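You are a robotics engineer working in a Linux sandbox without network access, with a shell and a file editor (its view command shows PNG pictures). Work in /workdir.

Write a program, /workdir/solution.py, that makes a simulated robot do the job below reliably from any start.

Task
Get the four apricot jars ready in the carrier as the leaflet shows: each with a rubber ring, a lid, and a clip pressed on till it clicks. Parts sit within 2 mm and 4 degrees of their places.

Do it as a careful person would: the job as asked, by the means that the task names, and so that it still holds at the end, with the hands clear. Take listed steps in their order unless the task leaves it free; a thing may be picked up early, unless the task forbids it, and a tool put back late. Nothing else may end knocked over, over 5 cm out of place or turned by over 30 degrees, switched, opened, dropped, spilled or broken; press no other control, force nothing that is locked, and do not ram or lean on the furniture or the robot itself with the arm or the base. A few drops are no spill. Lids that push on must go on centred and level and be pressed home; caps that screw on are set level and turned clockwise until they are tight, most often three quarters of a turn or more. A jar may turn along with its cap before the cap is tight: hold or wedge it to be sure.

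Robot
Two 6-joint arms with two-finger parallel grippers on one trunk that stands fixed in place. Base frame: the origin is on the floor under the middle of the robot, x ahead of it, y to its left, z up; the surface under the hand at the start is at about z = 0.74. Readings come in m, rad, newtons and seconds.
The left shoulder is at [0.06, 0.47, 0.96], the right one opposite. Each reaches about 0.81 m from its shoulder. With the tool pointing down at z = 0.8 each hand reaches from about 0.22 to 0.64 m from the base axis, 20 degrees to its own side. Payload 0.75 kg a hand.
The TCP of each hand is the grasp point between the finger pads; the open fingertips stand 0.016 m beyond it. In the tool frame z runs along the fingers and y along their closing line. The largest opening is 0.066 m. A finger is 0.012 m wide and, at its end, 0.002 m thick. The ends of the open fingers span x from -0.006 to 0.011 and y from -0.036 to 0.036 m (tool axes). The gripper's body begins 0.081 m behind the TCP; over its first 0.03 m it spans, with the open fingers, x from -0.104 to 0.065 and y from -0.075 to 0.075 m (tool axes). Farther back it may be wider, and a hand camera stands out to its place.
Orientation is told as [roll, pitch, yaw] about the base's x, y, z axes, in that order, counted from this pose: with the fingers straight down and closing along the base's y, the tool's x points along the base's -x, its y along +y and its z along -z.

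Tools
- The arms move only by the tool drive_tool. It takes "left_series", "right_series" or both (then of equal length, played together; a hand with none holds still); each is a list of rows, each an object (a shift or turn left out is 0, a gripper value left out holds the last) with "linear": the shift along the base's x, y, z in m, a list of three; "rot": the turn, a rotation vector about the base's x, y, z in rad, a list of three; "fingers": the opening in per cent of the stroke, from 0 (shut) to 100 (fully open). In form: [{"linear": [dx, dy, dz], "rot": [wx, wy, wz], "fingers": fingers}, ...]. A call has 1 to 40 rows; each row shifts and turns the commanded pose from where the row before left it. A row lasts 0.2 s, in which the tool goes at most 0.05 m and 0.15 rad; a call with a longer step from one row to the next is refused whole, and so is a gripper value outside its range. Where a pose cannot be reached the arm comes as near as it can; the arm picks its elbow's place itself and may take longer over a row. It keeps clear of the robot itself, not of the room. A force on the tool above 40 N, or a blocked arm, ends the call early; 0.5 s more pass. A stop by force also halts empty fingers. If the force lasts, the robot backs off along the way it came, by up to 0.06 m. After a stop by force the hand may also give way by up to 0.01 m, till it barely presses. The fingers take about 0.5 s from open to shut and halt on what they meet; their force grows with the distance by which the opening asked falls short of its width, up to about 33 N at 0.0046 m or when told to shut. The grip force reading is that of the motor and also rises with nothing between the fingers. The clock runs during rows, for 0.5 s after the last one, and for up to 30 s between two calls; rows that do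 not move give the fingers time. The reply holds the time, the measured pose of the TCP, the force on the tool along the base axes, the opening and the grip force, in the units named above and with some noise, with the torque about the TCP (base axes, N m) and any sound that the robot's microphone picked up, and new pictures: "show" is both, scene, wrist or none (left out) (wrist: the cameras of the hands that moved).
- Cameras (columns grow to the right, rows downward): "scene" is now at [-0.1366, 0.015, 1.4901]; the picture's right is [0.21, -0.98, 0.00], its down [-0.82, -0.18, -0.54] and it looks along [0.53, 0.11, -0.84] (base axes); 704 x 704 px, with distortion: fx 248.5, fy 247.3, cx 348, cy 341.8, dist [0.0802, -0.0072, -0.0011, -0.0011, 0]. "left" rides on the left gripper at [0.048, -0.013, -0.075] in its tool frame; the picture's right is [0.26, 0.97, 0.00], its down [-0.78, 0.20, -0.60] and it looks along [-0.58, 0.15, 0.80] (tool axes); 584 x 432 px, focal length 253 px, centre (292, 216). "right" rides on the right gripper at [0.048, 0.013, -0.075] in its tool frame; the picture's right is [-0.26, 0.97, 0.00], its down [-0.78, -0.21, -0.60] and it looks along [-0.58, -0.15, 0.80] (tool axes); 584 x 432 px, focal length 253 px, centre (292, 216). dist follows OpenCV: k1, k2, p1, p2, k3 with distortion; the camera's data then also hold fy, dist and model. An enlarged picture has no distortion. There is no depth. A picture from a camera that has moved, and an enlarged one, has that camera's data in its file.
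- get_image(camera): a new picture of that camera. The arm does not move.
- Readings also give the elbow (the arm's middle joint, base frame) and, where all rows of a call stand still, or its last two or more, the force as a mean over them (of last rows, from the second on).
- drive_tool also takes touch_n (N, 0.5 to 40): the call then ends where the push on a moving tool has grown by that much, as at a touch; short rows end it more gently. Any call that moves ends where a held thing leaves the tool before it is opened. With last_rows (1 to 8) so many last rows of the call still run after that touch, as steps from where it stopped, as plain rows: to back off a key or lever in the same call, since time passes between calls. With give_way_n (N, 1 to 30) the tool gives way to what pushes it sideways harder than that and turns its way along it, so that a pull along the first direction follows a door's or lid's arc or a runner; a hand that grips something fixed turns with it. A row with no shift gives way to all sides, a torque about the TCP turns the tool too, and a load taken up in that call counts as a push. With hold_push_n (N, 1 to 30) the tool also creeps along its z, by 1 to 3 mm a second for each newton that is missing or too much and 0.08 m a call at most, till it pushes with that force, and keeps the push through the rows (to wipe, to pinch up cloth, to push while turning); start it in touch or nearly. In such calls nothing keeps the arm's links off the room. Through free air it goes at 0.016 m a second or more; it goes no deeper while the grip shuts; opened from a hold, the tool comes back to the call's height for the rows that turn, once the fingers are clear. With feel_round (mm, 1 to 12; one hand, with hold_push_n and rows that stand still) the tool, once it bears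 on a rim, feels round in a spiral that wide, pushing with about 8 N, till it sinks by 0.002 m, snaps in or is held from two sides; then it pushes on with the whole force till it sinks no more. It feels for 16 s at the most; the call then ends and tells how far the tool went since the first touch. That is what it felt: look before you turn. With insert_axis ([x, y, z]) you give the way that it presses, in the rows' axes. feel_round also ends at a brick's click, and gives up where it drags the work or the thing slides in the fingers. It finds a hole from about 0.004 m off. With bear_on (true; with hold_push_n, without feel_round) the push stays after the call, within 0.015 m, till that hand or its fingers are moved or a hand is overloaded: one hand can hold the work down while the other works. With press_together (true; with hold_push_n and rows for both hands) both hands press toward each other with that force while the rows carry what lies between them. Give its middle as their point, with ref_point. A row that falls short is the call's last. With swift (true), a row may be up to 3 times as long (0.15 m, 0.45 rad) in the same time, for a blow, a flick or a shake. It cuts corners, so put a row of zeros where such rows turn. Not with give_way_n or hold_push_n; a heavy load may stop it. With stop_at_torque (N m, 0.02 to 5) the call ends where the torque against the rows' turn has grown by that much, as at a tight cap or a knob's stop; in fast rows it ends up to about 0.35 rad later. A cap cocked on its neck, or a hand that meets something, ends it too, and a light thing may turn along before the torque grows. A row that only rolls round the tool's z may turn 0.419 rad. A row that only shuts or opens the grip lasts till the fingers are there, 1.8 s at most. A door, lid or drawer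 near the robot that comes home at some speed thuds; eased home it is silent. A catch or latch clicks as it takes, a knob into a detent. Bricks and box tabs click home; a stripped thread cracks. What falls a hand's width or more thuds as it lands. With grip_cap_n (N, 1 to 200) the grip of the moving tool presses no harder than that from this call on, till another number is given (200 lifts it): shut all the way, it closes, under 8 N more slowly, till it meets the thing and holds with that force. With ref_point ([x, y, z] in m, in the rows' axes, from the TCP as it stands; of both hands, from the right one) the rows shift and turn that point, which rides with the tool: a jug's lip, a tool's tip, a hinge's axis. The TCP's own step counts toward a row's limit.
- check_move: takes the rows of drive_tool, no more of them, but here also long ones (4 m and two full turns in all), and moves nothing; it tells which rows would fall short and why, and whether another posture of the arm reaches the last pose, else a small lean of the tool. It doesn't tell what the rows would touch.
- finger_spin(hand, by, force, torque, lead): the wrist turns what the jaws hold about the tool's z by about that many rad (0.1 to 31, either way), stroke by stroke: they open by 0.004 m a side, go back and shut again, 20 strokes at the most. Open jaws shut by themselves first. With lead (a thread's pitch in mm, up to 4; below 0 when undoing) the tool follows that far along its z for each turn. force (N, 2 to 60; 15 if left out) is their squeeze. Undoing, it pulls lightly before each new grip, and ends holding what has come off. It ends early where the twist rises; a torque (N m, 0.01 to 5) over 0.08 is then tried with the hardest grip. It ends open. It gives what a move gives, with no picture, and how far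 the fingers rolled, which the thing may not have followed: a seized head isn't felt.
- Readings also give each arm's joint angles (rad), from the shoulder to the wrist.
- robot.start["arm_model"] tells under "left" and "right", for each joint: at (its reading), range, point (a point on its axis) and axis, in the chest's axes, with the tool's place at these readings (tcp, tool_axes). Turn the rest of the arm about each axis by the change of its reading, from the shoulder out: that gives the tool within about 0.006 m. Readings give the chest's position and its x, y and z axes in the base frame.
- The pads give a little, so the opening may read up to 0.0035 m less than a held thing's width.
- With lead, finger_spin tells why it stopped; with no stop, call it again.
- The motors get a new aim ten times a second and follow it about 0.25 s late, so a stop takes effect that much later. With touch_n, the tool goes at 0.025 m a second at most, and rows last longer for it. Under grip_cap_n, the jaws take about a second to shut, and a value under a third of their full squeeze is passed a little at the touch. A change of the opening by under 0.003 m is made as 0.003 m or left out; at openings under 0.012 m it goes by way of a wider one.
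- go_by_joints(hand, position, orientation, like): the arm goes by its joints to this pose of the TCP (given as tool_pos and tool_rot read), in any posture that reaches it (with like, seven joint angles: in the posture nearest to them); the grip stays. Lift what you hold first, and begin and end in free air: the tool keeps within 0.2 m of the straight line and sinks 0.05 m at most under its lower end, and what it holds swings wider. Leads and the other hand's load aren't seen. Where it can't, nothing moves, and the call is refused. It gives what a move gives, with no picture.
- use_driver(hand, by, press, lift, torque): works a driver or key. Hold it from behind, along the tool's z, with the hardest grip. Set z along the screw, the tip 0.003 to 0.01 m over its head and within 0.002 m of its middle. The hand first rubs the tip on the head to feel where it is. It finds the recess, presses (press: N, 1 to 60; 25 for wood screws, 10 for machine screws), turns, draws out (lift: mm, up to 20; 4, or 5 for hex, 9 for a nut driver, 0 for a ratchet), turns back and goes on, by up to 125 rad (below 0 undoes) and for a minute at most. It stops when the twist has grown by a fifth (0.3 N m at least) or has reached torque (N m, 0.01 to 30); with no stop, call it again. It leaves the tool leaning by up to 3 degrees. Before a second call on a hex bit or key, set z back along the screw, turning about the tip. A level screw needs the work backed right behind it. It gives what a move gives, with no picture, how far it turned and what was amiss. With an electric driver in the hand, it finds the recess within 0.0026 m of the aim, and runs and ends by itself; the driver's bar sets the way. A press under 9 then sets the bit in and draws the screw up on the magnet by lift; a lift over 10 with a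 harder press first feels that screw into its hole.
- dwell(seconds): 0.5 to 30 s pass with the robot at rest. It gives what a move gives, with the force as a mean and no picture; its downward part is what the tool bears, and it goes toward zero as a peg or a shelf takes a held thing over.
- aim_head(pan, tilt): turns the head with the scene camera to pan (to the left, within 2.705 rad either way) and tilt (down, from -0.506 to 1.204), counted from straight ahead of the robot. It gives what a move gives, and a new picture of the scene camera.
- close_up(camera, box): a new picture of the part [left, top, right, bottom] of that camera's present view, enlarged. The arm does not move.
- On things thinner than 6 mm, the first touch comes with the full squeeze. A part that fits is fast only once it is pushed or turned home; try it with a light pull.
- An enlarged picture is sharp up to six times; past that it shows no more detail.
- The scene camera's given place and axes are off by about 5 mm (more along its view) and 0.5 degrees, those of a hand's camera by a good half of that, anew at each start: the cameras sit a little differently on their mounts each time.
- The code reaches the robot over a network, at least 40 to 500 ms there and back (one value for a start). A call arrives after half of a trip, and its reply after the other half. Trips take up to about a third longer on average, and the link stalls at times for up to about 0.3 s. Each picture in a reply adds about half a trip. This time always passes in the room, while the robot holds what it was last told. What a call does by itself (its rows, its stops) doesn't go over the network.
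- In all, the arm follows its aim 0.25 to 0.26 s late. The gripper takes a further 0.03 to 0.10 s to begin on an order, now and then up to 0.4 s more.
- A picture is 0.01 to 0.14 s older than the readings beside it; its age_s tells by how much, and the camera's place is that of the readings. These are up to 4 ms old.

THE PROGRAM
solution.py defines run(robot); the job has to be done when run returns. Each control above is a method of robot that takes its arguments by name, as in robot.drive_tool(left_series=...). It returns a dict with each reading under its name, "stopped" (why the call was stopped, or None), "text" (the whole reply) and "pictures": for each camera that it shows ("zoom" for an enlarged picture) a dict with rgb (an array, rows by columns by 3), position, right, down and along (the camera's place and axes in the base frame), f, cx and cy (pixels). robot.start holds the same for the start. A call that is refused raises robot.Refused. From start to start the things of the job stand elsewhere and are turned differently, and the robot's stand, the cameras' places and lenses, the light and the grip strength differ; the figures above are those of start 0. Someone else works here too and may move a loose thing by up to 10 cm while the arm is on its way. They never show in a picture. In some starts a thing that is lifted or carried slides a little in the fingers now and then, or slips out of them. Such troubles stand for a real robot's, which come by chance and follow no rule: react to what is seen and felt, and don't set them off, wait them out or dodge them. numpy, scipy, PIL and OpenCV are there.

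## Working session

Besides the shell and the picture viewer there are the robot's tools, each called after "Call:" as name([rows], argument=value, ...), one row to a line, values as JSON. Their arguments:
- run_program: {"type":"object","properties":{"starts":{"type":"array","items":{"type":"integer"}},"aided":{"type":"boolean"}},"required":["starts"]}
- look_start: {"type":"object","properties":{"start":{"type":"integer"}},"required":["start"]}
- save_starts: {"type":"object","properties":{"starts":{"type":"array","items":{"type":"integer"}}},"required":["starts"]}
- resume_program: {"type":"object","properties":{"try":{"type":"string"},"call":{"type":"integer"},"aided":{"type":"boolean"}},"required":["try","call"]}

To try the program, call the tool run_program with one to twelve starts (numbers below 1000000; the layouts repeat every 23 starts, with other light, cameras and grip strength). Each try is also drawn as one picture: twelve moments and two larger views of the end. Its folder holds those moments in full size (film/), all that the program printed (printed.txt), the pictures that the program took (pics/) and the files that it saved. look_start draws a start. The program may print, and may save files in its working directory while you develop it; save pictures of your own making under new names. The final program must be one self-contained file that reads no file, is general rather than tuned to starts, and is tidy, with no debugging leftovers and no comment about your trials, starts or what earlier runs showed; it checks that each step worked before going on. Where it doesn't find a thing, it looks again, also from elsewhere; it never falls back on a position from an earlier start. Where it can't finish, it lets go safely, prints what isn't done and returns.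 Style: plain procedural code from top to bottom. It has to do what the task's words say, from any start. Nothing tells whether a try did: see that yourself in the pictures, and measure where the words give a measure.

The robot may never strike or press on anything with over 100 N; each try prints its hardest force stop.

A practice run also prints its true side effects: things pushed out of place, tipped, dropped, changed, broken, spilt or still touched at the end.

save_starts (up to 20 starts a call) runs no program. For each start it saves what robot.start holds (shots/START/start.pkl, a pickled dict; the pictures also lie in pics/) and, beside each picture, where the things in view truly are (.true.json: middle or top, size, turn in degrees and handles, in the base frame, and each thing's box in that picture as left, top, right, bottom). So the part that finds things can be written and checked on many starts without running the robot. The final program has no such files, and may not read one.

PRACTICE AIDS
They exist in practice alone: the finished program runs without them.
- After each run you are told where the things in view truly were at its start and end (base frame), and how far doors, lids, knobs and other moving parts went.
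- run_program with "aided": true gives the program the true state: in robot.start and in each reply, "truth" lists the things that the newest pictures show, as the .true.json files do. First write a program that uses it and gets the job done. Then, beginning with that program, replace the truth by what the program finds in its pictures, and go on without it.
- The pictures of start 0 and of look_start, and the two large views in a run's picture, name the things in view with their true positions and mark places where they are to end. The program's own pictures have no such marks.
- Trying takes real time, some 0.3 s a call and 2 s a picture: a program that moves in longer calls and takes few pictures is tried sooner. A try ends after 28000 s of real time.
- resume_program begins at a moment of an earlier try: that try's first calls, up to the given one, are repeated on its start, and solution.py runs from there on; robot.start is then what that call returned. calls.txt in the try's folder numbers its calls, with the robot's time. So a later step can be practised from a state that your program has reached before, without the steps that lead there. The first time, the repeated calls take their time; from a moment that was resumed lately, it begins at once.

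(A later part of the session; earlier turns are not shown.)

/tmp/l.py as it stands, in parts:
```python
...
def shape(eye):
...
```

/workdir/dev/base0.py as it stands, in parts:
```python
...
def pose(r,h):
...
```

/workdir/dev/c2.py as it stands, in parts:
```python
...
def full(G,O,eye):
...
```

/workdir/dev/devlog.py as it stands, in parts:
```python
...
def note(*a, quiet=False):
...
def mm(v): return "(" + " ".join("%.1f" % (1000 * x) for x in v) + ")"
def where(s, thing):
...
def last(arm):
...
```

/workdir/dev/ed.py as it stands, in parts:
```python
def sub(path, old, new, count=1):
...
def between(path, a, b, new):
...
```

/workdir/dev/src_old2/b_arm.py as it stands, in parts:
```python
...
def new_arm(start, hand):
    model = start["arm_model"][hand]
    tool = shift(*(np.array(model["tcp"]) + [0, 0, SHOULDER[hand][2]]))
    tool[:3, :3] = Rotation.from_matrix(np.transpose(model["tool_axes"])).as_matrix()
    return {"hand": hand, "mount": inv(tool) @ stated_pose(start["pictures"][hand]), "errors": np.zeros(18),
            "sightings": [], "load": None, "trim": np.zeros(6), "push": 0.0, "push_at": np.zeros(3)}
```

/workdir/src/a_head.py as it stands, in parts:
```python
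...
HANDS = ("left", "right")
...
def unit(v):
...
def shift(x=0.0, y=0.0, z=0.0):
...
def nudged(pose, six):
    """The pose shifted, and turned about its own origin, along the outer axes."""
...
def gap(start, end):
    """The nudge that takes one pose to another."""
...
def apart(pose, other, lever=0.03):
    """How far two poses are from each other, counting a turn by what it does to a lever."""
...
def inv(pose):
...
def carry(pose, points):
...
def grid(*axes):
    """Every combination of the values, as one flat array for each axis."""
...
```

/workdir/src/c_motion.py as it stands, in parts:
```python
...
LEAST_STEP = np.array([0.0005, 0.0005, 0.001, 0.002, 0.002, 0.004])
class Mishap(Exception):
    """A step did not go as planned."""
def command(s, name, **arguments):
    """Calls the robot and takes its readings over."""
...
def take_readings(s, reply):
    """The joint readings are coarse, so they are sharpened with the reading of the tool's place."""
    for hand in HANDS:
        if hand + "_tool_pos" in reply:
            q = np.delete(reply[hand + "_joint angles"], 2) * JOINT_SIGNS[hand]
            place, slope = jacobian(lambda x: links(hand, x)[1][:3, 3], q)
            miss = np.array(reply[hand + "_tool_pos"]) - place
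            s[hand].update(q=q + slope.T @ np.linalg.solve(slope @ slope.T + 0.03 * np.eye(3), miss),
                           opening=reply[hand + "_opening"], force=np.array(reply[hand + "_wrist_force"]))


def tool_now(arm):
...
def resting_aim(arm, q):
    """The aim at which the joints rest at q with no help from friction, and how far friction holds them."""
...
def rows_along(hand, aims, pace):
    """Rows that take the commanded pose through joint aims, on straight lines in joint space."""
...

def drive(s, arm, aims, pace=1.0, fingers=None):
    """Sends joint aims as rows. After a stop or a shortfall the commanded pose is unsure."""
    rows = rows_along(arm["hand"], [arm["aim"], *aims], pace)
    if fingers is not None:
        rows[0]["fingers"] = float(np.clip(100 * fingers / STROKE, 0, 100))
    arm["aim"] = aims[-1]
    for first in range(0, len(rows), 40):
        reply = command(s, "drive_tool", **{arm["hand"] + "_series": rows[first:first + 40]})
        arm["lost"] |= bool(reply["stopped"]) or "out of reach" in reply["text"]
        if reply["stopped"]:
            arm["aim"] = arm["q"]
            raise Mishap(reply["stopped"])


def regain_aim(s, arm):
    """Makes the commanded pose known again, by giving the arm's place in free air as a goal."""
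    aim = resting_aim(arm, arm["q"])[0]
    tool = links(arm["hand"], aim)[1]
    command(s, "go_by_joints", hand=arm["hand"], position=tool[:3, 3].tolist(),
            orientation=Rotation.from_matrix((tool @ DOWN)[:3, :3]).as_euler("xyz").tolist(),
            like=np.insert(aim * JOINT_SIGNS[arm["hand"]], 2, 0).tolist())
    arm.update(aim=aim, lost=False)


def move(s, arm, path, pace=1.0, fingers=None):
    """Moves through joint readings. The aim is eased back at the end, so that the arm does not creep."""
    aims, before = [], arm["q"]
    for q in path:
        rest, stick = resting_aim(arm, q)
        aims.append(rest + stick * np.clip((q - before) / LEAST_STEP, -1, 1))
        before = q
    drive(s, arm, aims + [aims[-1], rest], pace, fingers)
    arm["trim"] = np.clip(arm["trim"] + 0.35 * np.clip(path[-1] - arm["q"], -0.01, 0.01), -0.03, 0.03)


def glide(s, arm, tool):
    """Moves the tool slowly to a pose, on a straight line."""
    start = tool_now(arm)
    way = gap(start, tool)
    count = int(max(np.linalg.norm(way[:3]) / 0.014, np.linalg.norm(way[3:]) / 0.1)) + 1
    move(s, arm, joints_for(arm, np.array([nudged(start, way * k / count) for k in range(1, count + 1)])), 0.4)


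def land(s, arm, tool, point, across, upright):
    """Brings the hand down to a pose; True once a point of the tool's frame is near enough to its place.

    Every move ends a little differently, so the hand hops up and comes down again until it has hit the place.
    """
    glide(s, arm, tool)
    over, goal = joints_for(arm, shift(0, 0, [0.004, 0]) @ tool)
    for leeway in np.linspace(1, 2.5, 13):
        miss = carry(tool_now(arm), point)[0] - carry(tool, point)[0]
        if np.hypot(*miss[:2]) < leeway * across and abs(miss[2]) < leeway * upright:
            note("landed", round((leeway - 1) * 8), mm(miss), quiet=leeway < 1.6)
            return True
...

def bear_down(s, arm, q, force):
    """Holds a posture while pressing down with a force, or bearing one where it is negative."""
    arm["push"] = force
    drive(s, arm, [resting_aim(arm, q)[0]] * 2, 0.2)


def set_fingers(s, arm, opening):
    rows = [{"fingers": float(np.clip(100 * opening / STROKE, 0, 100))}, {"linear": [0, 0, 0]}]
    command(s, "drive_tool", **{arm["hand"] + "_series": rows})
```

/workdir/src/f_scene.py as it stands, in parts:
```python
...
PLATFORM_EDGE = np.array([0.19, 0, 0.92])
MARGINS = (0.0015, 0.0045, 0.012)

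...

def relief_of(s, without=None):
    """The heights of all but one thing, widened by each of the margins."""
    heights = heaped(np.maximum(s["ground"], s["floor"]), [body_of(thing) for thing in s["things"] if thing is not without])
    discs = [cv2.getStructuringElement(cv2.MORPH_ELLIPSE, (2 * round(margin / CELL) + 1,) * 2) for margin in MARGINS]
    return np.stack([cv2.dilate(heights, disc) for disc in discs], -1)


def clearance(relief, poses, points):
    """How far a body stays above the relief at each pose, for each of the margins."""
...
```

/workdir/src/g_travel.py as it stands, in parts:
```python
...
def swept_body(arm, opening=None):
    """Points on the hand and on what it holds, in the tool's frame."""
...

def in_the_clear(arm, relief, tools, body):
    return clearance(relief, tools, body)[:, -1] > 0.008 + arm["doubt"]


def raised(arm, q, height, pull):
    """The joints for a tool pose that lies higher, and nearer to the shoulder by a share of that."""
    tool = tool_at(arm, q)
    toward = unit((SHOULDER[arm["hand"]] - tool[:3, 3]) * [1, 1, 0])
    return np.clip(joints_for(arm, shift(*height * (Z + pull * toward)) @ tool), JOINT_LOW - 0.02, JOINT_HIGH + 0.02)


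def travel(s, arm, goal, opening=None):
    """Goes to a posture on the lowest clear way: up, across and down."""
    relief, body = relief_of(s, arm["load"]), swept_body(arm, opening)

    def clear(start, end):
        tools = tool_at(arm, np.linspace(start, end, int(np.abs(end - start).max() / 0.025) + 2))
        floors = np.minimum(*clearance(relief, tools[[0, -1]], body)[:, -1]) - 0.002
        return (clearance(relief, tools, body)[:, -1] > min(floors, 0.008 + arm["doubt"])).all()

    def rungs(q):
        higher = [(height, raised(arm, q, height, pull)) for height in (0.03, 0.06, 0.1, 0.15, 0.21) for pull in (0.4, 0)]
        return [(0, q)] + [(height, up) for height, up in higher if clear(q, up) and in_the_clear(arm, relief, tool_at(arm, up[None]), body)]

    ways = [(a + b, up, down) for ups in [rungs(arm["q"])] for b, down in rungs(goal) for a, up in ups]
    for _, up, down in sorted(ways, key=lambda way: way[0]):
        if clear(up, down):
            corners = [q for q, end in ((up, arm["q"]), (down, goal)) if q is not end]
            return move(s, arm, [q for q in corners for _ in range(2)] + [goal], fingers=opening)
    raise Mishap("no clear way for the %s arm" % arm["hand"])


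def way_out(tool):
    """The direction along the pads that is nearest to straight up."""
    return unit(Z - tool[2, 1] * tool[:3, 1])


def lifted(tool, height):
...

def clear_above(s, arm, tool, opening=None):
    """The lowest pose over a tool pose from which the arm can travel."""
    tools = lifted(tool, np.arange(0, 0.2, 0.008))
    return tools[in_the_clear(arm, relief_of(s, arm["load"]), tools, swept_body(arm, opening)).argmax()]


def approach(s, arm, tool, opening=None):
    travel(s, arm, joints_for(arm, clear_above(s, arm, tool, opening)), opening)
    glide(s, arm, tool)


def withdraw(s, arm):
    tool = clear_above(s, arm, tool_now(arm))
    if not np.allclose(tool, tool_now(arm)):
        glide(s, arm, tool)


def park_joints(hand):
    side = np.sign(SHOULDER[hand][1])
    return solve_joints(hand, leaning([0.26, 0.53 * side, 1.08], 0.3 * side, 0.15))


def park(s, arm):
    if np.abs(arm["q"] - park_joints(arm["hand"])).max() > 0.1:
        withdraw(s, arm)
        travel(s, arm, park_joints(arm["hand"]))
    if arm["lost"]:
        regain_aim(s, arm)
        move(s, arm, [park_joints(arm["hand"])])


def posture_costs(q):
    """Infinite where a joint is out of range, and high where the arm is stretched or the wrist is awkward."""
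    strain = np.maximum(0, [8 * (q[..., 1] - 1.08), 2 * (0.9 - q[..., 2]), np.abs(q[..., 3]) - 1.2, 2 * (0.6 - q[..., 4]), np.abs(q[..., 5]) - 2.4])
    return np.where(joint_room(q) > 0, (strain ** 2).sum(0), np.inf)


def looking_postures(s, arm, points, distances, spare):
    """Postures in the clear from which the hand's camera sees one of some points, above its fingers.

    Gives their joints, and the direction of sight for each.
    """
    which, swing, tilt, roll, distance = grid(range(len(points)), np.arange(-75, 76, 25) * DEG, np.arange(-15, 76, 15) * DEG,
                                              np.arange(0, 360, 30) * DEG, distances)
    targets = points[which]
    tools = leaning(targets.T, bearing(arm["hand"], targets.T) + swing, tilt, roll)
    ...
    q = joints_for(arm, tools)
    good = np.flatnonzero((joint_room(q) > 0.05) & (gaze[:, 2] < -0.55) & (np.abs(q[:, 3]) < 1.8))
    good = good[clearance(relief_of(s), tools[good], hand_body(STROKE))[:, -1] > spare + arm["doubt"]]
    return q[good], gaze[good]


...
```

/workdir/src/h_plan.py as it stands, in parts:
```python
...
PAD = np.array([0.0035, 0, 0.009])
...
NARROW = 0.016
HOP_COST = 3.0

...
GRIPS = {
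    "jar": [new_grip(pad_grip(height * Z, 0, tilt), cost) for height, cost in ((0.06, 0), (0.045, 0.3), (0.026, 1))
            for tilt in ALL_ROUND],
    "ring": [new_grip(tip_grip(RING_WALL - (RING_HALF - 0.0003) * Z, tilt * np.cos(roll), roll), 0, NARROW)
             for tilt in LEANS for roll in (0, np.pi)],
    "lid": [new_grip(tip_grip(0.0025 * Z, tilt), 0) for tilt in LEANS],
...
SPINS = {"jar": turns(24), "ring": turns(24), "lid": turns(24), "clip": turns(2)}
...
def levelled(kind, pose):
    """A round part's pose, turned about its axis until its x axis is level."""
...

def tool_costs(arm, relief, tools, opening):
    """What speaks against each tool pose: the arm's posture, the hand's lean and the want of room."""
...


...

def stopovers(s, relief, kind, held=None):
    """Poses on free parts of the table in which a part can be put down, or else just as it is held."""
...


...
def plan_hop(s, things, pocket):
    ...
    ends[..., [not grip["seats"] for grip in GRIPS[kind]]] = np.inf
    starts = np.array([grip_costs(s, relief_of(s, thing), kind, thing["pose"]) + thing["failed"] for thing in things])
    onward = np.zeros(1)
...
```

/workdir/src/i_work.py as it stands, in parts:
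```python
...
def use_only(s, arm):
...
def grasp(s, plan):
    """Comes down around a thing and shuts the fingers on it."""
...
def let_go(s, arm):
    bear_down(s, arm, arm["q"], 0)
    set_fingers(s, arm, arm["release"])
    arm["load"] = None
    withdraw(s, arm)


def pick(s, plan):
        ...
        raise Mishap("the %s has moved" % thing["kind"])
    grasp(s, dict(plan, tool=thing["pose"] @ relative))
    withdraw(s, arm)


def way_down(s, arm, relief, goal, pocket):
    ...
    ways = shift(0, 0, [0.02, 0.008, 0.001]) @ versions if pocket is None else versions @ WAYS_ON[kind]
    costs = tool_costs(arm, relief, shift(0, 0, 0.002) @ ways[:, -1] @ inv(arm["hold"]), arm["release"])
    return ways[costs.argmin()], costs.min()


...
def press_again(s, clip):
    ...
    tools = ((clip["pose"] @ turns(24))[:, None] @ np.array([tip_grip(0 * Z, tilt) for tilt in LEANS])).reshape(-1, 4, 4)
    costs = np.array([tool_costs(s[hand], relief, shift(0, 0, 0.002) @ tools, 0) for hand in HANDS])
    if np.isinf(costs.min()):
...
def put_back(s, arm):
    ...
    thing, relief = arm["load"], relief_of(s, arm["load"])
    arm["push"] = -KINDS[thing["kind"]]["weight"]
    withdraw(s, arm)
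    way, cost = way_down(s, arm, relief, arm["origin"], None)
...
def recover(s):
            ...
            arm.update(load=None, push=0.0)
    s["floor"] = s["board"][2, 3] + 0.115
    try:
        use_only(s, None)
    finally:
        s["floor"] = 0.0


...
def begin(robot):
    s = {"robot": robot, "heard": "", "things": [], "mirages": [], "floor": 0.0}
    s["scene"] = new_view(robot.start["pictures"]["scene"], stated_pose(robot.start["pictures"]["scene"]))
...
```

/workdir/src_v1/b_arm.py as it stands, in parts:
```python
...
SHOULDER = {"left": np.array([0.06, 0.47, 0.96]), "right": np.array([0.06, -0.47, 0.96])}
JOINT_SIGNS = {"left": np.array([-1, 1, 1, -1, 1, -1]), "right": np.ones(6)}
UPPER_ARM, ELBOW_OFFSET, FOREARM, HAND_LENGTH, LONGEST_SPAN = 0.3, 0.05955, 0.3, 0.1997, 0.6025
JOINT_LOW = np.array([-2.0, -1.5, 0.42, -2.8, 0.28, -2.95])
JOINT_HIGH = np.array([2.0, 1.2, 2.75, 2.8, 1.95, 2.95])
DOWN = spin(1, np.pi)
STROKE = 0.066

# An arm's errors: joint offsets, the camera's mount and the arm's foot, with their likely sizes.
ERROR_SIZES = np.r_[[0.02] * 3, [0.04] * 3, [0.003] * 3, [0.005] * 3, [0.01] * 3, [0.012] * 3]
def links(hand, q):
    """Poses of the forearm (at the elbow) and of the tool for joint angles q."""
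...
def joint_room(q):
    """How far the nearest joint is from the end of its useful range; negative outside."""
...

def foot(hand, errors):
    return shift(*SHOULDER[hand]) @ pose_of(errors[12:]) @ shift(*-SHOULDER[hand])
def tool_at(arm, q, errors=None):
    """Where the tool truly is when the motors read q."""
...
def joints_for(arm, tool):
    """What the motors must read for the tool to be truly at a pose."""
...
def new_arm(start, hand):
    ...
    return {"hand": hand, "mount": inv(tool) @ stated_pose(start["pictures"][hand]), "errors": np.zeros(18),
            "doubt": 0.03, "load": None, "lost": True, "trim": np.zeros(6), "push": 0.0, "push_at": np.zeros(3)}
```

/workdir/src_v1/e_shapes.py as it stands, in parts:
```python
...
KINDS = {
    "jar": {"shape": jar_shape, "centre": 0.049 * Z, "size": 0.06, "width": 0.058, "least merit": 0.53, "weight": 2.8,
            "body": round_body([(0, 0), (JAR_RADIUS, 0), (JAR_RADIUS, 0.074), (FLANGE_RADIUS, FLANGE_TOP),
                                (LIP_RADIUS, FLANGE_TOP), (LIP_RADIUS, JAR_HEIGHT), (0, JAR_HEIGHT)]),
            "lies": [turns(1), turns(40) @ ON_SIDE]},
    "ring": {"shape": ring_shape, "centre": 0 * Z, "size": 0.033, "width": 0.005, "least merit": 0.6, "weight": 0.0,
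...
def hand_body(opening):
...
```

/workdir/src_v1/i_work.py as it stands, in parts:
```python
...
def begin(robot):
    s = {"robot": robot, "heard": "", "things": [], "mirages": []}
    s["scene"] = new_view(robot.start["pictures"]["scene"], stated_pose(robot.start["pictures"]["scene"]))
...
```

```bash
cd /workdir; cat src/d_pictures.py; cat dev/lib.py
```

```text
# ---------------------------------------------------------------- pictures and outlines
#
# An outline is an array with a row for each edge point: place (0:3), direction of the edge (3:6), a
# direction across it (6:9), the mix of colours that grows that way (9: its number in MIXES, negative
# where it falls) and whether the point can be seen (10). A shape gives the outline for an eye's place.

ANY, LIGHTER, WARMER, REDDER, COOLER = range(5)
MIXES = np.array([[0, 0, 0], [1 / 3, 1 / 3, 1 / 3], [0.5, 0, -0.5], [0.5, -0.5, 0], [0, 0.5, 0.5]], np.float32)
DIRECTIONS = 16
UNSEEN_SCORE = 70
CLUTTER = 0.6


def stated_pose(picture):
    pose = shift(*picture["position"])
    pose[:3, :3] = Rotation.from_matrix(np.transpose([picture[k] for k in ("right", "down", "along")])).as_matrix()
    return pose


def new_view(picture, pose):
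    rgb = np.asarray(picture["rgb"], np.float32)
    return {"pose": pose, "f": picture["f"], "centre": np.array([picture["cx"], picture["cy"]]),
            "dist": picture.get("dist"), "image": cv2.GaussianBlur(rgb, (0, 0), 0.7), "maps": {},
            "size": np.array(rgb.shape[1::-1]), "hidden": np.zeros(rgb.shape[:2], np.uint8)}


def project(view, points):
    local = (points - view["pose"][:3, 3]) @ view["pose"][:3, :3]
    flat = local[..., :2] / np.maximum(local[..., 2:], 1e-3)
    if view["dist"] is not None:
        r2 = (flat ** 2).sum(-1, keepdims=True)
        flat = flat * (1 + view["dist"][0] * r2 + view["dist"][1] * r2 ** 2)
    return view["f"] * flat + view["centre"]


def point_at(view, pixel, height):
    """The point at a height that a pixel shows."""
    ray = view["pose"][:3, :3] @ np.r_[(pixel - view["centre"]) / view["f"], 1]
    return view["pose"][:3, 3] + ray * (height - view["pose"][2, 3]) / min(ray[2], -0.05)


def pixels_per_metre(view, point):
    return view["f"] / max(0.02, (point - view["pose"][:3, 3]) @ view["pose"][:3, 2])


def sample(image, pixels, smooth=cv2.INTER_LINEAR):
    """The image at a two-dimensional array of pixel places."""
    return cv2.remap(image, (pixels - 0.5).astype(np.float32), None, smooth, borderMode=cv2.BORDER_REPLICATE)


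def hiding(view, bodies, margin=0.001):
    """The view with what some convex bodies cover marked as hidden."""
    hidden = view["hidden"].copy()
    for points in bodies:
        hull = cv2.convexHull(np.clip(project(view, points), -9000, 9000).astype(np.int32))
        cv2.fillConvexPoly(hidden, hull, 1)
        cv2.polylines(hidden, [hull], True, 1, 1 + int(2 * margin * pixels_per_metre(view, points.mean(0))))
    return dict(view, hidden=hidden)


def cropped(view, point, radius):
    """The part of a wide view that shows what lies within a distance of a point."""
    half = int(1.3 * radius * pixels_per_metre(view, point)) + 10
    if 4 * half > view["size"].max():
        return view
    middle = np.clip(project(view, point), 0, view["size"]).astype(int)
    low, high = np.maximum(middle - half, 0), np.minimum(middle + half, view["size"])
    part = np.s_[low[1]:high[1], low[0]:high[0]]
    return dict(view, image=view["image"][part], hidden=view["hidden"][part], centre=view["centre"] - low,
                size=high - low, maps={})


def edge_rows(points, along, across, mix, seen=True):
    rows = np.empty((len(points), 11))
    rows[:, :3], rows[:, 3:6], rows[:, 6:9], rows[:, 9], rows[:, 10] = points, along, across, mix, seen
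    return rows


def line_edge(start, end, across, mix, step, seen=True):
    start, end = np.array(start), np.array(end)
    count = max(2, round(np.linalg.norm(end - start) / step))
    points = start + (np.arange(count)[:, None] + 0.5) / count * (end - start)
    return edge_rows(points, unit(end - start), across, mix, seen)


def spokes(count):
    angle = np.arange(count) * 2 * np.pi / count
    return np.c_[np.cos(angle), np.sin(angle), np.zeros(count)]


def circle_edge(radius, height, mix, seen=True):
    """A circle about the z axis; the mix grows outward."""
    out = spokes(40)
    return edge_rows(radius * out + np.multiply.outer(height, Z), out[:, [1, 0, 2]] * [-1, 1, 0], out, mix, seen)


def facing(eye, radius):
    """Which points of such a circle lie on the eye's side of its cylinder."""
    return spokes(40) @ eye > radius


def flank_edges(eye, radius, low, high, mix):
    """The two straight sides of a cylinder about the z axis; the mix grows outward."""
    toward, spread = np.arctan2(eye[1], eye[0]), np.arccos(radius / max(radius, np.hypot(*eye[:2])))
    outs = [np.array([np.cos(angle), np.sin(angle), 0]) for angle in (toward - spread, toward + spread)]
    return [line_edge(radius * out + low * Z, radius * out + high * Z, out, mix, 0.003, spread > 0) for out in outs]


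def box_edges(centre, half, eye, mix):
    """The silhouette of a box; the mix grows outward."""
    edges, axes = [], np.eye(3)
    for k, a, b in zip(*grid(range(3), (-1, 1), (-1, 1))):
        i, j = (k + 1) % 3, (k + 2) % 3
        middle = centre + a * half[i] * axes[i] + b * half[j] * axes[j]
        reach = (half[k] - 0.002) * axes[k]
        if ((eye - middle)[i] * a > 0) != ((eye - middle)[j] * b > 0):
            edges.append(line_edge(middle - reach, middle + reach, a * axes[i] + b * axes[j], mix, 0.005))
    return edges


def outline_in(view, shape, pose, most=10000):
    """A shape's outline in its own frame, as the view sees it at a pose."""
    outline = shape((inv(pose) @ view["pose"])[:3, 3])
    outline = outline[outline[:, 10] > 0]
    return outline[np.linspace(0, len(outline) - 1, min(most, len(outline))).astype(int)]


def trace(view, outline, pose):
    """Pixel places of an outline at a pose, and the pixel directions in which its mixes grow."""
    local = inv(view["pose"]) @ pose
    points = carry(local, outline[:, :3])
    flat = points[..., :2] / np.maximum(points[..., 2:], 1e-3)
    along, across = [way[..., :2] - flat * way[..., 2:]
                     for k in (3, 6) for way in [outline[:, k:k + 3] @ np.swapaxes(local[..., :3, :3], -1, -2)]]
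    sense = (along[..., 0] * across[..., 1] > along[..., 1] * across[..., 0]) == (outline[:, 9] >= 0)
    return view["f"] * flat + view["centre"], np.arctan2(along[..., 1], along[..., 0]) + np.pi * (sense - 0.5)


def match_edges(view, outline, pose, reach):
    """For each outline point that the view shows, the best picture edge within reach (pixels) across it.

    Gives the rows that have one, their pixel normals, how far the edges lie along these, and how many rows show.
    """
    at, angle = trace(view, outline, pose)
    pixel = np.clip(at, 0, view["size"] - 1).astype(int)
    index = np.flatnonzero(((at > 3) & (at < view["size"] - 3)).all(1) & (view["hidden"][pixel[:, 1], pixel[:, 0]] == 0))
    normal, offsets = np.c_[np.cos(angle), np.sin(angle)][index], np.arange(-reach - 1, reach + 1.01, 0.5)
    if not len(index):
        return index, normal, np.zeros(0), 0
    line = at[index, None] + offsets[:, None] * normal[:, None]
    side = 1.2 * normal[:, None, ::-1] * [-1, 1]
    profile = sum(sample(view["image"], line + k * side, cv2.INTER_CUBIC) for k in (-1, 0, 1)) / 3
    slope = (profile[:, 2:] - profile[:, :-2]) / (profile.mean(1, keepdims=True) + 10)
    mix = np.abs(outline[index, 9:10]).astype(int)
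    strength = np.where(mix == ANY, 0.8 * np.sqrt((slope ** 2).mean(2)), (slope * MIXES[mix]).sum(2))
    before, middle, after = strength[:, :-2], strength[:, 1:-1], strength[:, 2:]
    peak = (middle >= before) & (middle > after) & (middle > 0.02)
    score = np.sqrt(np.abs(middle)) * peak * np.exp(-0.5 * (offsets[2:-2] / reach) ** 2)
    best = np.arange(len(index)), score.argmax(1)
    fine = 0.25 * (before - after)[best] / np.minimum((before - 2 * middle + after)[best], -1e-9)
    good = score[best] > 0
    return index[good], normal[good], (offsets[2:-2][best[1]] + fine)[good], len(index)


def fit_pose(views, shape, pose, spread, reaches, prior=None):
    """Fits a shape's pose to the edges in the views.

    `spread` is how far the pose may be from `prior` (shift and turn, along the outer axes). Gives the
    pose, its information matrix, and the share and the number of edge points that lie on an edge.
    """
    prior = pose if prior is None else prior
    hold = np.diag(1 / np.square(spread))
    for reach in reaches:
        misses, slopes, shown = [], [], 0
        for view in views:
            outline = outline_in(view, shape, pose)
            index, normal, offset, count = match_edges(view, outline, pose, reach)
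            points, shown = carry(pose, outline[index, :3]), shown + count
            moves = project(view, points + 1e-5 * np.eye(3)[:, None]) - project(view, points)
            pull = (moves * normal).sum(2).T / 1e-5
            misses.append(-offset)
            slopes.append(np.c_[pull, np.cross(points - pose[:3, 3], pull)])
        miss, slope, step = np.concatenate(misses), np.vstack(slopes), np.zeros(6)
        for width in np.maximum(0.7, 0.7 * reach * 0.8 ** np.arange(6)):
            weight = 2 / (1 + ((miss + slope @ step) / width) ** 2) ** 2
            information = slope.T @ (weight[:, None] * slope)
            step = -np.linalg.solve(information + hold, slope.T @ (weight * miss) + hold @ gap(prior, pose))
        pose = nudged(pose, step)
    hits = int((np.abs(miss + slope @ step) < 0.9).sum())
    return pose, information, hits / max(shown, 1), hits


def edge_maps(view, mixes, cell):
    """How clear an edge lies near each cell of pixels (0 to 255), for each mix and direction."""
    key = (cell, *mixes)
    if key not in view["maps"]:
        soft = cv2.GaussianBlur(np.log(view["image"] + 10), (0, 0), 0.6)
        maps = []
        for mix in mixes:
            size = angle = 0
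            for plane in (cv2.split(soft) if mix == ANY else [soft @ (MIXES[mix] * 1.5)]):
                slope, way = cv2.cartToPolar(*[cv2.Sobel(plane, cv2.CV_32F, *d, scale=1 / 8) for d in ((1, 0), (0, 1))])
                size, angle = np.maximum(size, slope), np.where(slope > size, way, angle)
            strength = np.clip((size - 0.01) * (255 / 0.04), 0, 255).astype(np.uint8)
            period = DIRECTIONS // 2 if mix == ANY else DIRECTIONS
            sector = (angle * (DIRECTIONS / 2 / np.pi)).astype(np.uint8) % period
            near = [cv2.dilate(strength * (sector == k), np.ones((cell * 2 - 1,) * 2, np.uint8))
                    [cell // 2::cell, cell // 2::cell].copy() for k in range(period)]
            clutter = CLUTTER * np.mean(near, 0) * (mix == ANY)
            maps += [cv2.subtract(np.maximum(near[k % period], near[(k - 1) % period]), clutter.astype(np.uint8))
                     for k in range(DIRECTIONS)]
        view["maps"][key] = np.array(maps)
    return view["maps"][key]


def mixes_of(outline):
    return np.unique(np.abs(outline[:, 9])).astype(int)


def map_places(view, outline, poses, mixes, cell):
    """Where an outline's points fall in the edge maps: layer, row and column."""
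    at, angle = trace(view, outline, poses)
    column, row = np.moveaxis(np.floor(at / cell).astype(int), -1, 0)
    sector = np.rint(angle * (DIRECTIONS / 2 / np.pi)).astype(int) % DIRECTIONS
    return DIRECTIONS * np.searchsorted(mixes, np.abs(outline[:, 9])) + sector, row, column


def score_poses(view, outline, poses, cell):
    """How well an outline lies on the picture's edges (0 to 1) at each of many poses."""
    mixes, scores = mixes_of(outline), []
    maps, hidden = edge_maps(view, mixes, cell), view["hidden"][cell // 2::cell, cell // 2::cell]
    for part in np.array_split(poses, 1 + len(poses) * len(outline) // 30000):
        layer, row, column = map_places(view, outline, part, mixes, cell)
        inside = row.clip(0, maps.shape[1] - 1), column.clip(0, maps.shape[2] - 1)
        seen = (inside[0] == row) & (inside[1] == column) & (hidden[inside] == 0)
        scores.append(np.where(seen, maps[layer, *inside], UNSEEN_SCORE).mean(1) / 255)
    return np.concatenate(scores)


def search_pose(view, shape, pose, pivot, spread, cells, count=500, most=70):
    """The pose nearby that suits the picture best, by ever finer clouds of trial poses that turn about a pivot."""
    outline, chance = outline_in(view, shape, pose, most), np.random.default_rng(0)
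    best = np.zeros((1, 6))
    for cell in cells:
        steps = best[chance.integers(len(best), size=count)] + chance.normal(size=(count, 6)) * spread * cell / cells[0]
        steps[:len(best)] = best
        poses = shift(*(pivot + steps[:, :3]).T)
        poses[:, :3, :3] = Rotation.from_rotvec(steps[:, 3:]).as_matrix()
        poses = poses @ shift(*-pivot) @ pose
        order = np.argsort(-score_poses(view, outline, poses, cell), kind="stable")
        best = steps[order[:12]]
    return poses[order[0]]


def zoom_box(view, points):
    """The part of a view, of the view's own shape, that just holds some points."""
    pixels = project(view, points)
    half = view["size"] / 2 * np.clip((np.ptp(pixels, axis=0) / view["size"]).max(), 1 / 6, 1)
    middle = np.clip((pixels.min(0) + pixels.max(0)) / 2, half, view["size"] - half)
    return np.clip(np.r_[middle - half, middle + half], 0, np.tile(view["size"], 2)).tolist()


def around(point, radius):
    return point + radius * np.vstack([np.eye(3), -np.eye(3)])


def scene_view(s, points):
    """An enlarged picture from the scene camera that holds some points."""
    picture = command(s, "close_up", camera="scene", box=zoom_box(s["scene"], points))["pictures"]["zoom"]
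    return new_view(picture, s["scene"]["pose"])


def stitched_view(s, points):
    """A row of enlarged pictures from the scene camera that holds some points, joined into one view."""
    pixels = np.clip(project(s["scene"], points), 1, s["scene"]["size"] - 1)
    (left, top), (width, side) = pixels.min(0), np.ptp(pixels, axis=0)
    pictures = [command(s, "close_up", camera="scene", box=[float(v) for v in (x, top, x + side, top + side)])["pictures"]["zoom"]
                for x in np.linspace(left, left + width - side, int(width / (0.97 * side)) + 1)]
    f = pictures[0]["f"]
    firsts, lasts = [np.array([(k * np.array(p["rgb"].shape[1::-1]) - [p["cx"], p["cy"]]) * f / p["f"] for p in pictures])
                     for k in (0, 1)]
    low, high = np.array([firsts[0, 0], firsts[:, 1].max()]) + 2, np.array([lasts[-1, 0], lasts[:, 1].min()]) - 2
    canvas = np.zeros((*(high - low)[::-1].astype(int), 3), np.uint8)
    for picture, first in zip(pictures, firsts):
        scale = f / picture["f"]
        cv2.warpAffine(np.asarray(picture["rgb"], np.uint8), np.c_[scale * np.eye(2), first - low + (scale - 1) / 2],
                       canvas.shape[1::-1], canvas, cv2.INTER_CUBIC, cv2.BORDER_TRANSPARENT)
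    return new_view({"rgb": canvas, "f": f, "cx": -low[0], "cy": -low[1]}, s["scene"]["pose"])


def hand_view(s, arm, points=None):
    """A picture from a hand's camera, enlarged to hold some points if they are given."""
    hand = arm["hand"]
    if points is None:
        picture = command(s, "get_image", camera=hand)["pictures"][hand]
    else:
        box = zoom_box(dict(arm["lens"], pose=tool_now(arm) @ mount(arm)), points)
        picture = command(s, "close_up", camera=hand, box=box)["pictures"]["zoom"]
    arm["q"] = solve_joints(hand, stated_pose(picture) @ inv(arm["mount"]))
    view = dict(new_view(picture, tool_now(arm) @ mount(arm)), q=arm["q"], tool=tool_now(arm))
    return hiding(view, [carry(view["tool"], finger) for finger in finger_corners(arm["opening"])])
import glob, pickle, json, sys, os
exec("".join(open(f).read() for f in sorted(glob.glob('/workdir/src/[a-z]_*.py'))))
np.set_printoptions(precision=4, suppress=True, linewidth=170)
def note(*a,quiet=False): pass
where=vs=shot=mm=lambda *a:''
from PIL import Image
sys.path.insert(0,'/workdir/dev')
from mont import mont
def loadpic(f):
    c=json.load(open(f.replace('.png','.json')))
    c['rgb']=np.array(Image.open(f).convert('RGB'))
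    return c
def runpics(run):
    L=pickle.load(open(run+'/log.pkl','rb')); F=[f for f in sorted(glob.glob(run+'/pics/*.png'),key=lambda f:int(os.path.basename(f).split('_')[0])) if not os.path.basename(f).startswith('000')]
    N=[d['n'] for d in L for _ in range(d['npics'])]
    return dict(zip(N,F[len(F)-len(N):]))
def shots(run):
    P=runpics(run); S=pickle.load(open(run+'/shots.pkl','rb'))
    for sh in S: sh['file']=P[sh['n']]; sh['run']=run
    return S
def view_of(sh,hidden=True):
    w=new_view(loadpic(sh['file']),sh['cam']); w['tool']=sh['tool']
    if hidden: w['hidden']=np.unpackbits(sh['hidden'])[:w['hidden'].size].reshape(w['hidden'].shape)
    return w
def draw(view,items,scale=1,box=None,label=None,step=1):
    im=np.ascontiguousarray(view['image'].clip(0,255).astype(np.uint8))
    im[view['hidden']>0]=im[view['hidden']>0]//2+np.array([0,0,80],np.uint8)
    o=np.zeros(2)
    if box is not None:
        b=np.round(box).astype(int); pad=cv2.copyMakeBorder(im,2000,2000,2000,2000,cv2.BORDER_CONSTANT); im=np.ascontiguousarray(pad[b[1]+2000:b[3]+2000,b[0]+2000:b[2]+2000]); o=b[:2]
    im=cv2.resize(im,None,fx=scale,fy=scale,interpolation=cv2.INTER_CUBIC)
    for shape,pose in items:
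        e=outline_in(view,shape,pose); at,n=trace(view,e,pose)
        idx,nn,off,_=match_edges(view,e,pose,1.5); ok=np.zeros(len(e),bool); ok[idx]=np.abs(off)<0.9
        for p,g in zip(at[::step].clip(-999,9999),ok[::step]): cv2.circle(im,tuple(np.round(((p-o)*scale-0.5)*4).astype(int)),4,(0,255,0) if g else (255,0,255),-1,cv2.LINE_AA,2)
    if label: cv2.putText(im,str(label),(3,12),0,0.4,(255,255,0),1,cv2.LINE_AA)
    return im
def sheet(ims,cols,path='/tmp/a.png'):
    h=max(i.shape[0] for i in ims); w=max(i.shape[1] for i in ims); rows=-(-len(ims)//cols); out=np.zeros((rows*h,cols*w,3),np.uint8)
    for k,i in enumerate(ims): out[k//cols*h:k//cols*h+i.shape[0],k%cols*w:k%cols*w+i.shape[1]]=i
    Image.fromarray(out).save(path)
```

```bash
cd /workdir; rm -rf src_v2; cp -r src src_v2; cat dev/ed.py; cat > /tmp/e1.py <<'E'
exec(open('/workdir/dev/ed.py').read())
sub('b_arm.py', "JOINT_LOW = np.array([-2.0, -1.5, 0.42, -2.8, 0.28, -2.95])", "JOINT_LOW = np.array([-2.0, -1.5, 0.5, -2.8, 0.28, -2.95])")
sub('b_arm.py', "STROKE = 0.066\n", "STROKE = 0.066\nSHOULDER_LIMIT = 11.4\n")
sub('b_arm.py', '''def foot(hand, errors):''', '''def shoulder_torque(hand, q, weight):
    """What the shoulder bears with a weight in the hand. Past its limit it holds the arm, but cannot raise it."""
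    fore, tool = links(hand, q)
    places = np.array([fore[..., :3, 3], tool[..., :3, 3] - HAND_LENGTH * tool[..., :3, 2], tool[..., :3, 3]])
    moment = np.tensordot([8.0, 9.04, 3.43 + weight], places - SHOULDER[hand], 1)
    return moment[..., 0] * np.cos(q[..., 0]) + moment[..., 1] * np.sin(q[..., 0])


def foot(hand, errors):''')
sub('b_arm.py', '''"load": None, "lost": True, "trim"''', '''"load": None, "trim"''')

between('c_motion.py', 'def drive(', 'def glide(', '''def regain_aim(s, arm):
    """Makes the commanded pose known, by giving the arm's own place as a goal."""
    aim = resting_aim(arm, arm["q"])[0]
    tool = links(arm["hand"], aim)[1]
    command(s, "go_by_joints", hand=arm["hand"], position=tool[:3, 3].tolist(),
            orientation=Rotation.from_matrix((tool @ DOWN)[:3, :3]).as_euler("xyz").tolist(),
            like=np.insert(aim * JOINT_SIGNS[arm["hand"]], 2, 0).tolist())
    arm["aim"] = aim


def drive(s, arm, aims, pace=1.0, fingers=None):
    """Sends joint aims as rows. A stop or a shortfall is a mishap."""
    rows = rows_along(arm["hand"], [arm["aim"], *aims], pace)
    if fingers is not None:
        rows[0]["fingers"] = per_cent(fingers)
    for first in range(0, len(rows), 40):
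        reply = command(s, "drive_tool", **{arm["hand"] + "_series": rows[first:first + 40]})
        if reply["stopped"] or "out of reach" in reply["text"]:
            arm.update(aim=arm["q"], push=min(arm["push"], 0))
            regain_aim(s, arm)
            raise Mishap(reply["stopped"] or "the %s arm fell short" % arm["hand"])
    arm["aim"] = aims[-1]


def aims_for(arm, path):
    """The aims that lead through joint readings. Friction is taken up first, so that all joints start together."""
    aims, before, sense = [], arm["q"], np.zeros(6)
    for q in path:
        earlier, sense = sense, np.clip((q - before) / LEAST_STEP, -1, 1)
        for point in [before] * int(sense.any() and np.abs(sense - earlier).max() > 0.9) + [q]:
            rest, stick = resting_aim(arm, point)
            aims.append(rest + stick * sense)
        before = q
    return aims


def move(s, arm, path, pace=1.0, fingers=None):
    """Moves through joint readings. The aim is eased back at the end, so that the arm does not creep."""
    aims = aims_for(arm, path)
    drive(s, arm, aims + [aims[-1], resting_aim(arm, path[-1])[0]], pace, fingers)
    arm["trim"] = np.clip(arm["trim"] + 0.35 * np.clip(path[-1] - arm["q"], -0.01, 0.01), -0.025, 0.025)


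''')
between('c_motion.py', 'def bear_down(', 'def set_fingers(', '''def relax(s, arm):
    """Stops pressing on, or bearing, what the hand holds."""
    arm["push"] = 0.0
    drive(s, arm, [resting_aim(arm, arm["q"])[0]] * 2, 0.2)


def per_cent(opening):
    return float(np.clip(100 * opening / STROKE, 0, 100))


''')
sub('c_motion.py', '''    rows = [{"fingers": float(np.clip(100 * opening / STROKE, 0, 100))}, {"linear": [0, 0, 0]}]''', '''    rows = [{"fingers": per_cent(opening)}, {"linear": [0, 0, 0]}]''')

sub('f_scene.py', "MARGINS = (0.0015, 0.0045, 0.012)", "MARGINS = (0.0015, 0.0045, 0.012, 0.027)\nNEAR, WIDE = 2, 3")
sub('f_scene.py', '''def relief_of(s, without=None):''', '''def relief_of(s, without=None, floor=0.0):''')
sub('f_scene.py', '''np.maximum(s["ground"], s["floor"])''', '''np.maximum(s["ground"], floor)''')

between('g_travel.py', 'def in_the_clear(', 'def raised(', '''def burden(arm):
    return KINDS[arm["load"]["kind"]]["weight"] if arm["load"] else 0.0


''')
between('g_travel.py', 'def travel(', 'def way_out(', '''def travel(s, arm, goal, opening=None, floor=0.0):
    """Goes to a posture by the lowest way that leaves ample room, or else just enough: up, across and down."""
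    relief, body = relief_of(s, arm["load"], floor), swept_body(arm, opening)

    def room(start, end):
        q = np.linspace(start, end, int(np.abs(end - start).max() / 0.025) + 2)
        torques = shoulder_torque(arm["hand"], q, burden(arm))
        overloaded = (torques[1:] > SHOULDER_LIMIT + 0.15).any() and end[1] < start[1]
        return clearance(relief, tool_at(arm, q), body) - arm["doubt"] - overloaded

    def rungs(q):
        found = [(0, q, room(q, q)[0])]
        for height, pull in zip(*grid((0.03, 0.06, 0.09, 0.12, 0.16, 0.21), (0.4, 0))):
            up = raised(arm, q, height, pull)
            way = room(q, up)
            if way[:, NEAR].min() > min(way[0, NEAR] - 0.002, 0.008):
                found.append((height, up, way[-1]))
        return found

    ways = [(a + b, up, down, np.minimum(over_start, over_goal))
            for ups in [rungs(arm["q"])] for b, down, over_goal in rungs(goal) for a, up, over_start in ups]
    for margin, spare in ((WIDE, 0.025), (NEAR, 0.012)):
        for _, up, down, ends in sorted(ways, key=lambda way: way[0]):
            if ends[margin] > spare and room(up, down)[:, margin].min() > spare:
                corners = [q for q, end in ((up, arm["q"]), (down, goal)) if q is not end]
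                return move(s, arm, [q for q in corners for _ in range(2)] + [goal], fingers=opening)
    raise Mishap("no clear way for the %s arm" % arm["hand"])


''')
between('g_travel.py', 'def clear_above(', 'def park_joints(', '''def clear_above(s, arm, tool, opening=None):
    """The lowest pose over a tool pose from which the arm can travel."""
    tools = lifted(tool, np.arange(0, 0.2, 0.006))
    room = clearance(relief_of(s, arm["load"]), tools, swept_body(arm, opening))[:, NEAR]
    return tools[(room > 0.014 + arm["doubt"]).argmax()]


def approach(s, arm, tool, opening=None):
    travel(s, arm, joints_for(arm, clear_above(s, arm, tool, opening)), opening)
    glide(s, arm, tool)


def withdraw(s, arm):
    """Lifts the hand straight out from among the things."""
    for _ in range(4):
        tool = clear_above(s, arm, tool_now(arm))
        if apart(tool, tool_now(arm)) < 0.007:
            return
        glide(s, arm, tool)
    raise Mishap("the %s hand does not come free" % arm["hand"])


def haul(s, arm):
    """Drags a load that is too far out to be lifted toward the shoulder, with its near end raised like a sledge's."""
    tool = tool_now(arm)
    if shoulder_torque(arm["hand"], arm["q"], burden(arm)) > SHOULDER_LIMIT:
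        inward = unit((SHOULDER[arm["hand"]] - tool[:3, 3]) * [1, 1, 0])
        tools = np.array([nudged(tool, np.r_[far * inward, min(7 * far, 0.2) * np.cross(inward, Z)])
                          for far in np.arange(0.01, 0.2, 0.01)])
        rise = np.maximum.accumulate(0.003 - clearance(relief_of(s, arm["load"]), tools, swept_body(arm))[:, 0])
        q = joints_for(arm, shift(0, 0, rise) @ tools)
        end = (shoulder_torque(arm["hand"], q, burden(arm)) < SHOULDER_LIMIT - 0.3).argmax()
        if rise[end] > 0.045:
            raise Mishap("there is no room to draw the %s nearer" % arm["load"]["kind"])
        move(s, arm, q[:end + 1], 0.3)
        note("hauled", end + 1, mm(rise[:end + 1]), mm(gap(tool_at(arm, q[end]), tool_now(arm))), last(arm))


''')
between('g_travel.py', 'def park(', 'def looking_postures(', '''def park(s, arm, floor=0.0):
    if np.abs(arm["q"] - park_joints(arm["hand"])).max() > 0.1:
        withdraw(s, arm)
        travel(s, arm, park_joints(arm["hand"]), floor=floor)


def posture_costs(q):
    """Infinite where a joint is out of range, and high where the arm is stretched or the wrist is awkward."""
    strains = [8 * (q[..., 1] - 1.08), 5 * (0.95 - q[..., 2]), np.abs(q[..., 3]) - 1.2, 2 * (0.6 - q[..., 4]),
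               np.abs(q[..., 5]) - 2.4]
    return np.where(joint_room(q) > 0, (np.maximum(0, strains) ** 2).sum(0), np.inf)


''')
sub('g_travel.py', "hand_body(STROKE))[:, -1] > spare", "hand_body(STROKE))[:, NEAR] > spare")

between('h_plan.py', 'def tool_costs(', 'def stopovers(', '''def tool_costs(arm, relief, tools, opening, weight, overload=np.inf):
    """What speaks against each tool pose: the arm's posture and load, the hand's lean and the want of room."""
    costs = np.full(len(tools), np.inf)
    at = np.flatnonzero((tools[:, 2, 2] < -0.25) & (np.abs(tools[:, 2, 1]) < 0.5))
    if len(at):
        q = joints_for(arm, tools[at])
        excess = shoulder_torque(arm["hand"], q, weight) - SHOULDER_LIMIT
        costs[at] = (posture_costs(q) + (1 + tools[at, 2, 2]) ** 2 * 3 + 8 * tools[at, 2, 1] ** 2
                     + np.where(joint_room(joints_for(arm, shift(0, 0, 0.035) @ tools[at])) > 0, 0, np.inf)
                     + np.where(excess > 0, overload + 3 * excess, 0))
        at = at[np.isfinite(costs[at])]
    if len(at):
        costs[at] += np.where(clearance(relief, tools[at], hand_body(opening)) > -0.0012, 0, [np.inf, 2.5, 0.6, 0]).sum(1)
    return costs


def grip_costs(s, relief, kind, pose, way=np.eye(4), overload=np.inf):
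    """The cost of each version of each grip for each arm, on a part at a pose."""
    grips, model = GRIPS[kind], KINDS[kind]
    tools = (levelled(kind, pose) @ SPINS[kind] @ way)[None] @ np.array([grip["tool"] for grip in grips])[:, None]
    costs = np.full((len(HANDS), *tools.shape[:2]), np.inf)
    for opening in {grip["opening"] for grip in grips}:
        same = [grip["opening"] == opening for grip in grips]
        for k, hand in enumerate(HANDS):
            some = tool_costs(s[hand], relief, tools[same].reshape(-1, 4, 4), opening, model["weight"], overload)
            costs[k, same] = some.reshape(-1, tools.shape[1])
    overhang = np.linalg.norm((carry(tools, PAD[None]) - carry(pose, model["centre"]))[..., 0, :2], axis=-1)
    return costs + 30 * model["weight"] * overhang + np.array([grip["cost"] for grip in grips])[:, None] / 2


''')
sub('h_plan.py', '''grip_costs(s, relief_of(s, thing), kind, thing["pose"]) + thing["failed"] for thing in things])''',
 '''grip_costs(s, relief_of(s, thing), kind, thing["pose"], overload=HAUL_COST) + thing["failed"]
                       for thing in things])''')
sub('h_plan.py', "HOP_COST = 3.0", "HOP_COST, HAUL_COST = 3.0, 5.0")

sub('i_work.py', '''    bear_down(s, arm, arm["q"], 0)
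    set_fingers(s, arm, arm["release"])''', '''    relax(s, arm)
    set_fingers(s, arm, arm["release"])''')
sub('i_work.py', '''    grasp(s, dict(plan, tool=thing["pose"] @ relative))
    withdraw(s, arm)''', '''    grasp(s, dict(plan, tool=thing["pose"] @ relative))
    haul(s, arm)
    withdraw(s, arm)''')
sub('i_work.py', '''ways[:, -1] @ inv(arm["hold"]), arm["release"])''', '''ways[:, -1] @ inv(arm["hold"]), arm["release"], burden(arm))''')
sub('i_work.py', '''shift(0, 0, 0.002) @ tools, 0) for hand''', '''shift(0, 0, 0.002) @ tools, 0, 0) for hand''')
sub('i_work.py', '''    bear_down(s, arm, arm["q"], 0)
    withdraw(s, arm)
    return arm''', '''    relax(s, arm)
    withdraw(s, arm)
    return arm''')
sub('i_work.py', '''    s["floor"] = s["board"][2, 3] + 0.115
    try:
        use_only(s, None)
    finally:
        s["floor"] = 0.0
''', '''    for hand in HANDS:
        s[hand]["trim"] = np.zeros(6)
        park(s, s[hand], s["board"][2, 3] + 0.115)
''')
sub('i_work.py', ''', "mirages": [], "floor": 0.0}''', ''', "mirages": []}''')
sub('i_work.py', '''    arm["push"] = -KINDS[thing["kind"]]["weight"]
    withdraw''', '''    arm["push"] = -burden(arm)
    haul(s, arm)
    withdraw''')
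E
python3 /tmp/e1.py; cat dev/t8.py; grep -n "bear_down\|\"lost\"\|floor" src/*.py dev/devlog.py
```

```text
def sub(path, old, new, count=1):
    path='/workdir/src/'+path if '/' not in path else path
    s=open(path).read(); assert s.count(old)>=1, (path, old); open(path,'w').write(s.replace(old,new,count))
def between(path, a, b, new):
    path='/workdir/src/'+path if '/' not in path else path
    s=open(path).read(); i=s.index(a); j=s.index(b,i) if b else len(s); open(path,'w').write(s[:i]+new+s[j:])
exec(open('/tmp/t1.py').read())
def lean(T): return int(np.degrees(np.arccos(-T[2,2])))
for k in map(int,sys.argv[1:]):
    s=pickle.load(open(f'/workdir/dev/data/state{k}.pkl','rb')); t=time.time(); out=[]
    for x in s['things']: x['failed']=new_thing(x['kind'],0)['failed']
    for kind in KINDS:
        line=[]
        for pocket in range(4):
            for a in range(5):
                free=[x for x in of_kind(s,kind) if x['pocket'] is None]
                if not free: line.append('none'); break
                p=plan_hop(s,free,pocket)
                if p is None: line.append('FAIL%s'%[tuple(int(u) for u in carry(inv(s['board']),centre_of(x))[0]*1000) for x in free]); break
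                line.append('%s%d:%.1f%s'%(p['arm']['hand'][0],lean(p['tool']),p['cost'],'' if p['pocket'] is not None else '>' if p['grip']['seats'] else '>>'))
                p['thing'].update(pose=p['goal'],pocket=p['pocket'])
                if p['pocket'] is not None: break
        out.append(' '.join(line).replace('> ','>'))
    print(k,' | '.join(out),'%.0fs'%(time.time()-t),flush=True)
src/d_pictures.py:224:    column, row = np.moveaxis(np.floor(at / cell).astype(int), -1, 0)
src/f_scene.py:30:def relief_of(s, without=None, floor=0.0):
src/f_scene.py:32:    heights = heaped(np.maximum(s["ground"], floor), [body_of(thing) for thing in s["things"] if thing is not without])
src/g_travel.py:25:def travel(s, arm, goal, opening=None, floor=0.0):
src/g_travel.py:27:    relief, body = relief_of(s, arm["load"], floor), swept_body(arm, opening)
src/g_travel.py:106:def park(s, arm, floor=0.0):
src/g_travel.py:109:        travel(s, arm, park_joints(arm["hand"]), floor=floor)
src/i_work.py:216:                bear_down(s, arm, joints_for(arm, shift(0, 0, -0.001) @ tool), force)
dev/devlog.py:18:             load={h: s[h]["load"] and s[h]["load"].get("kind") for h in HANDS}, npics=len(r.get("pictures") or {}), lost={h: s[h].get("lost") for h in HANDS})
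```

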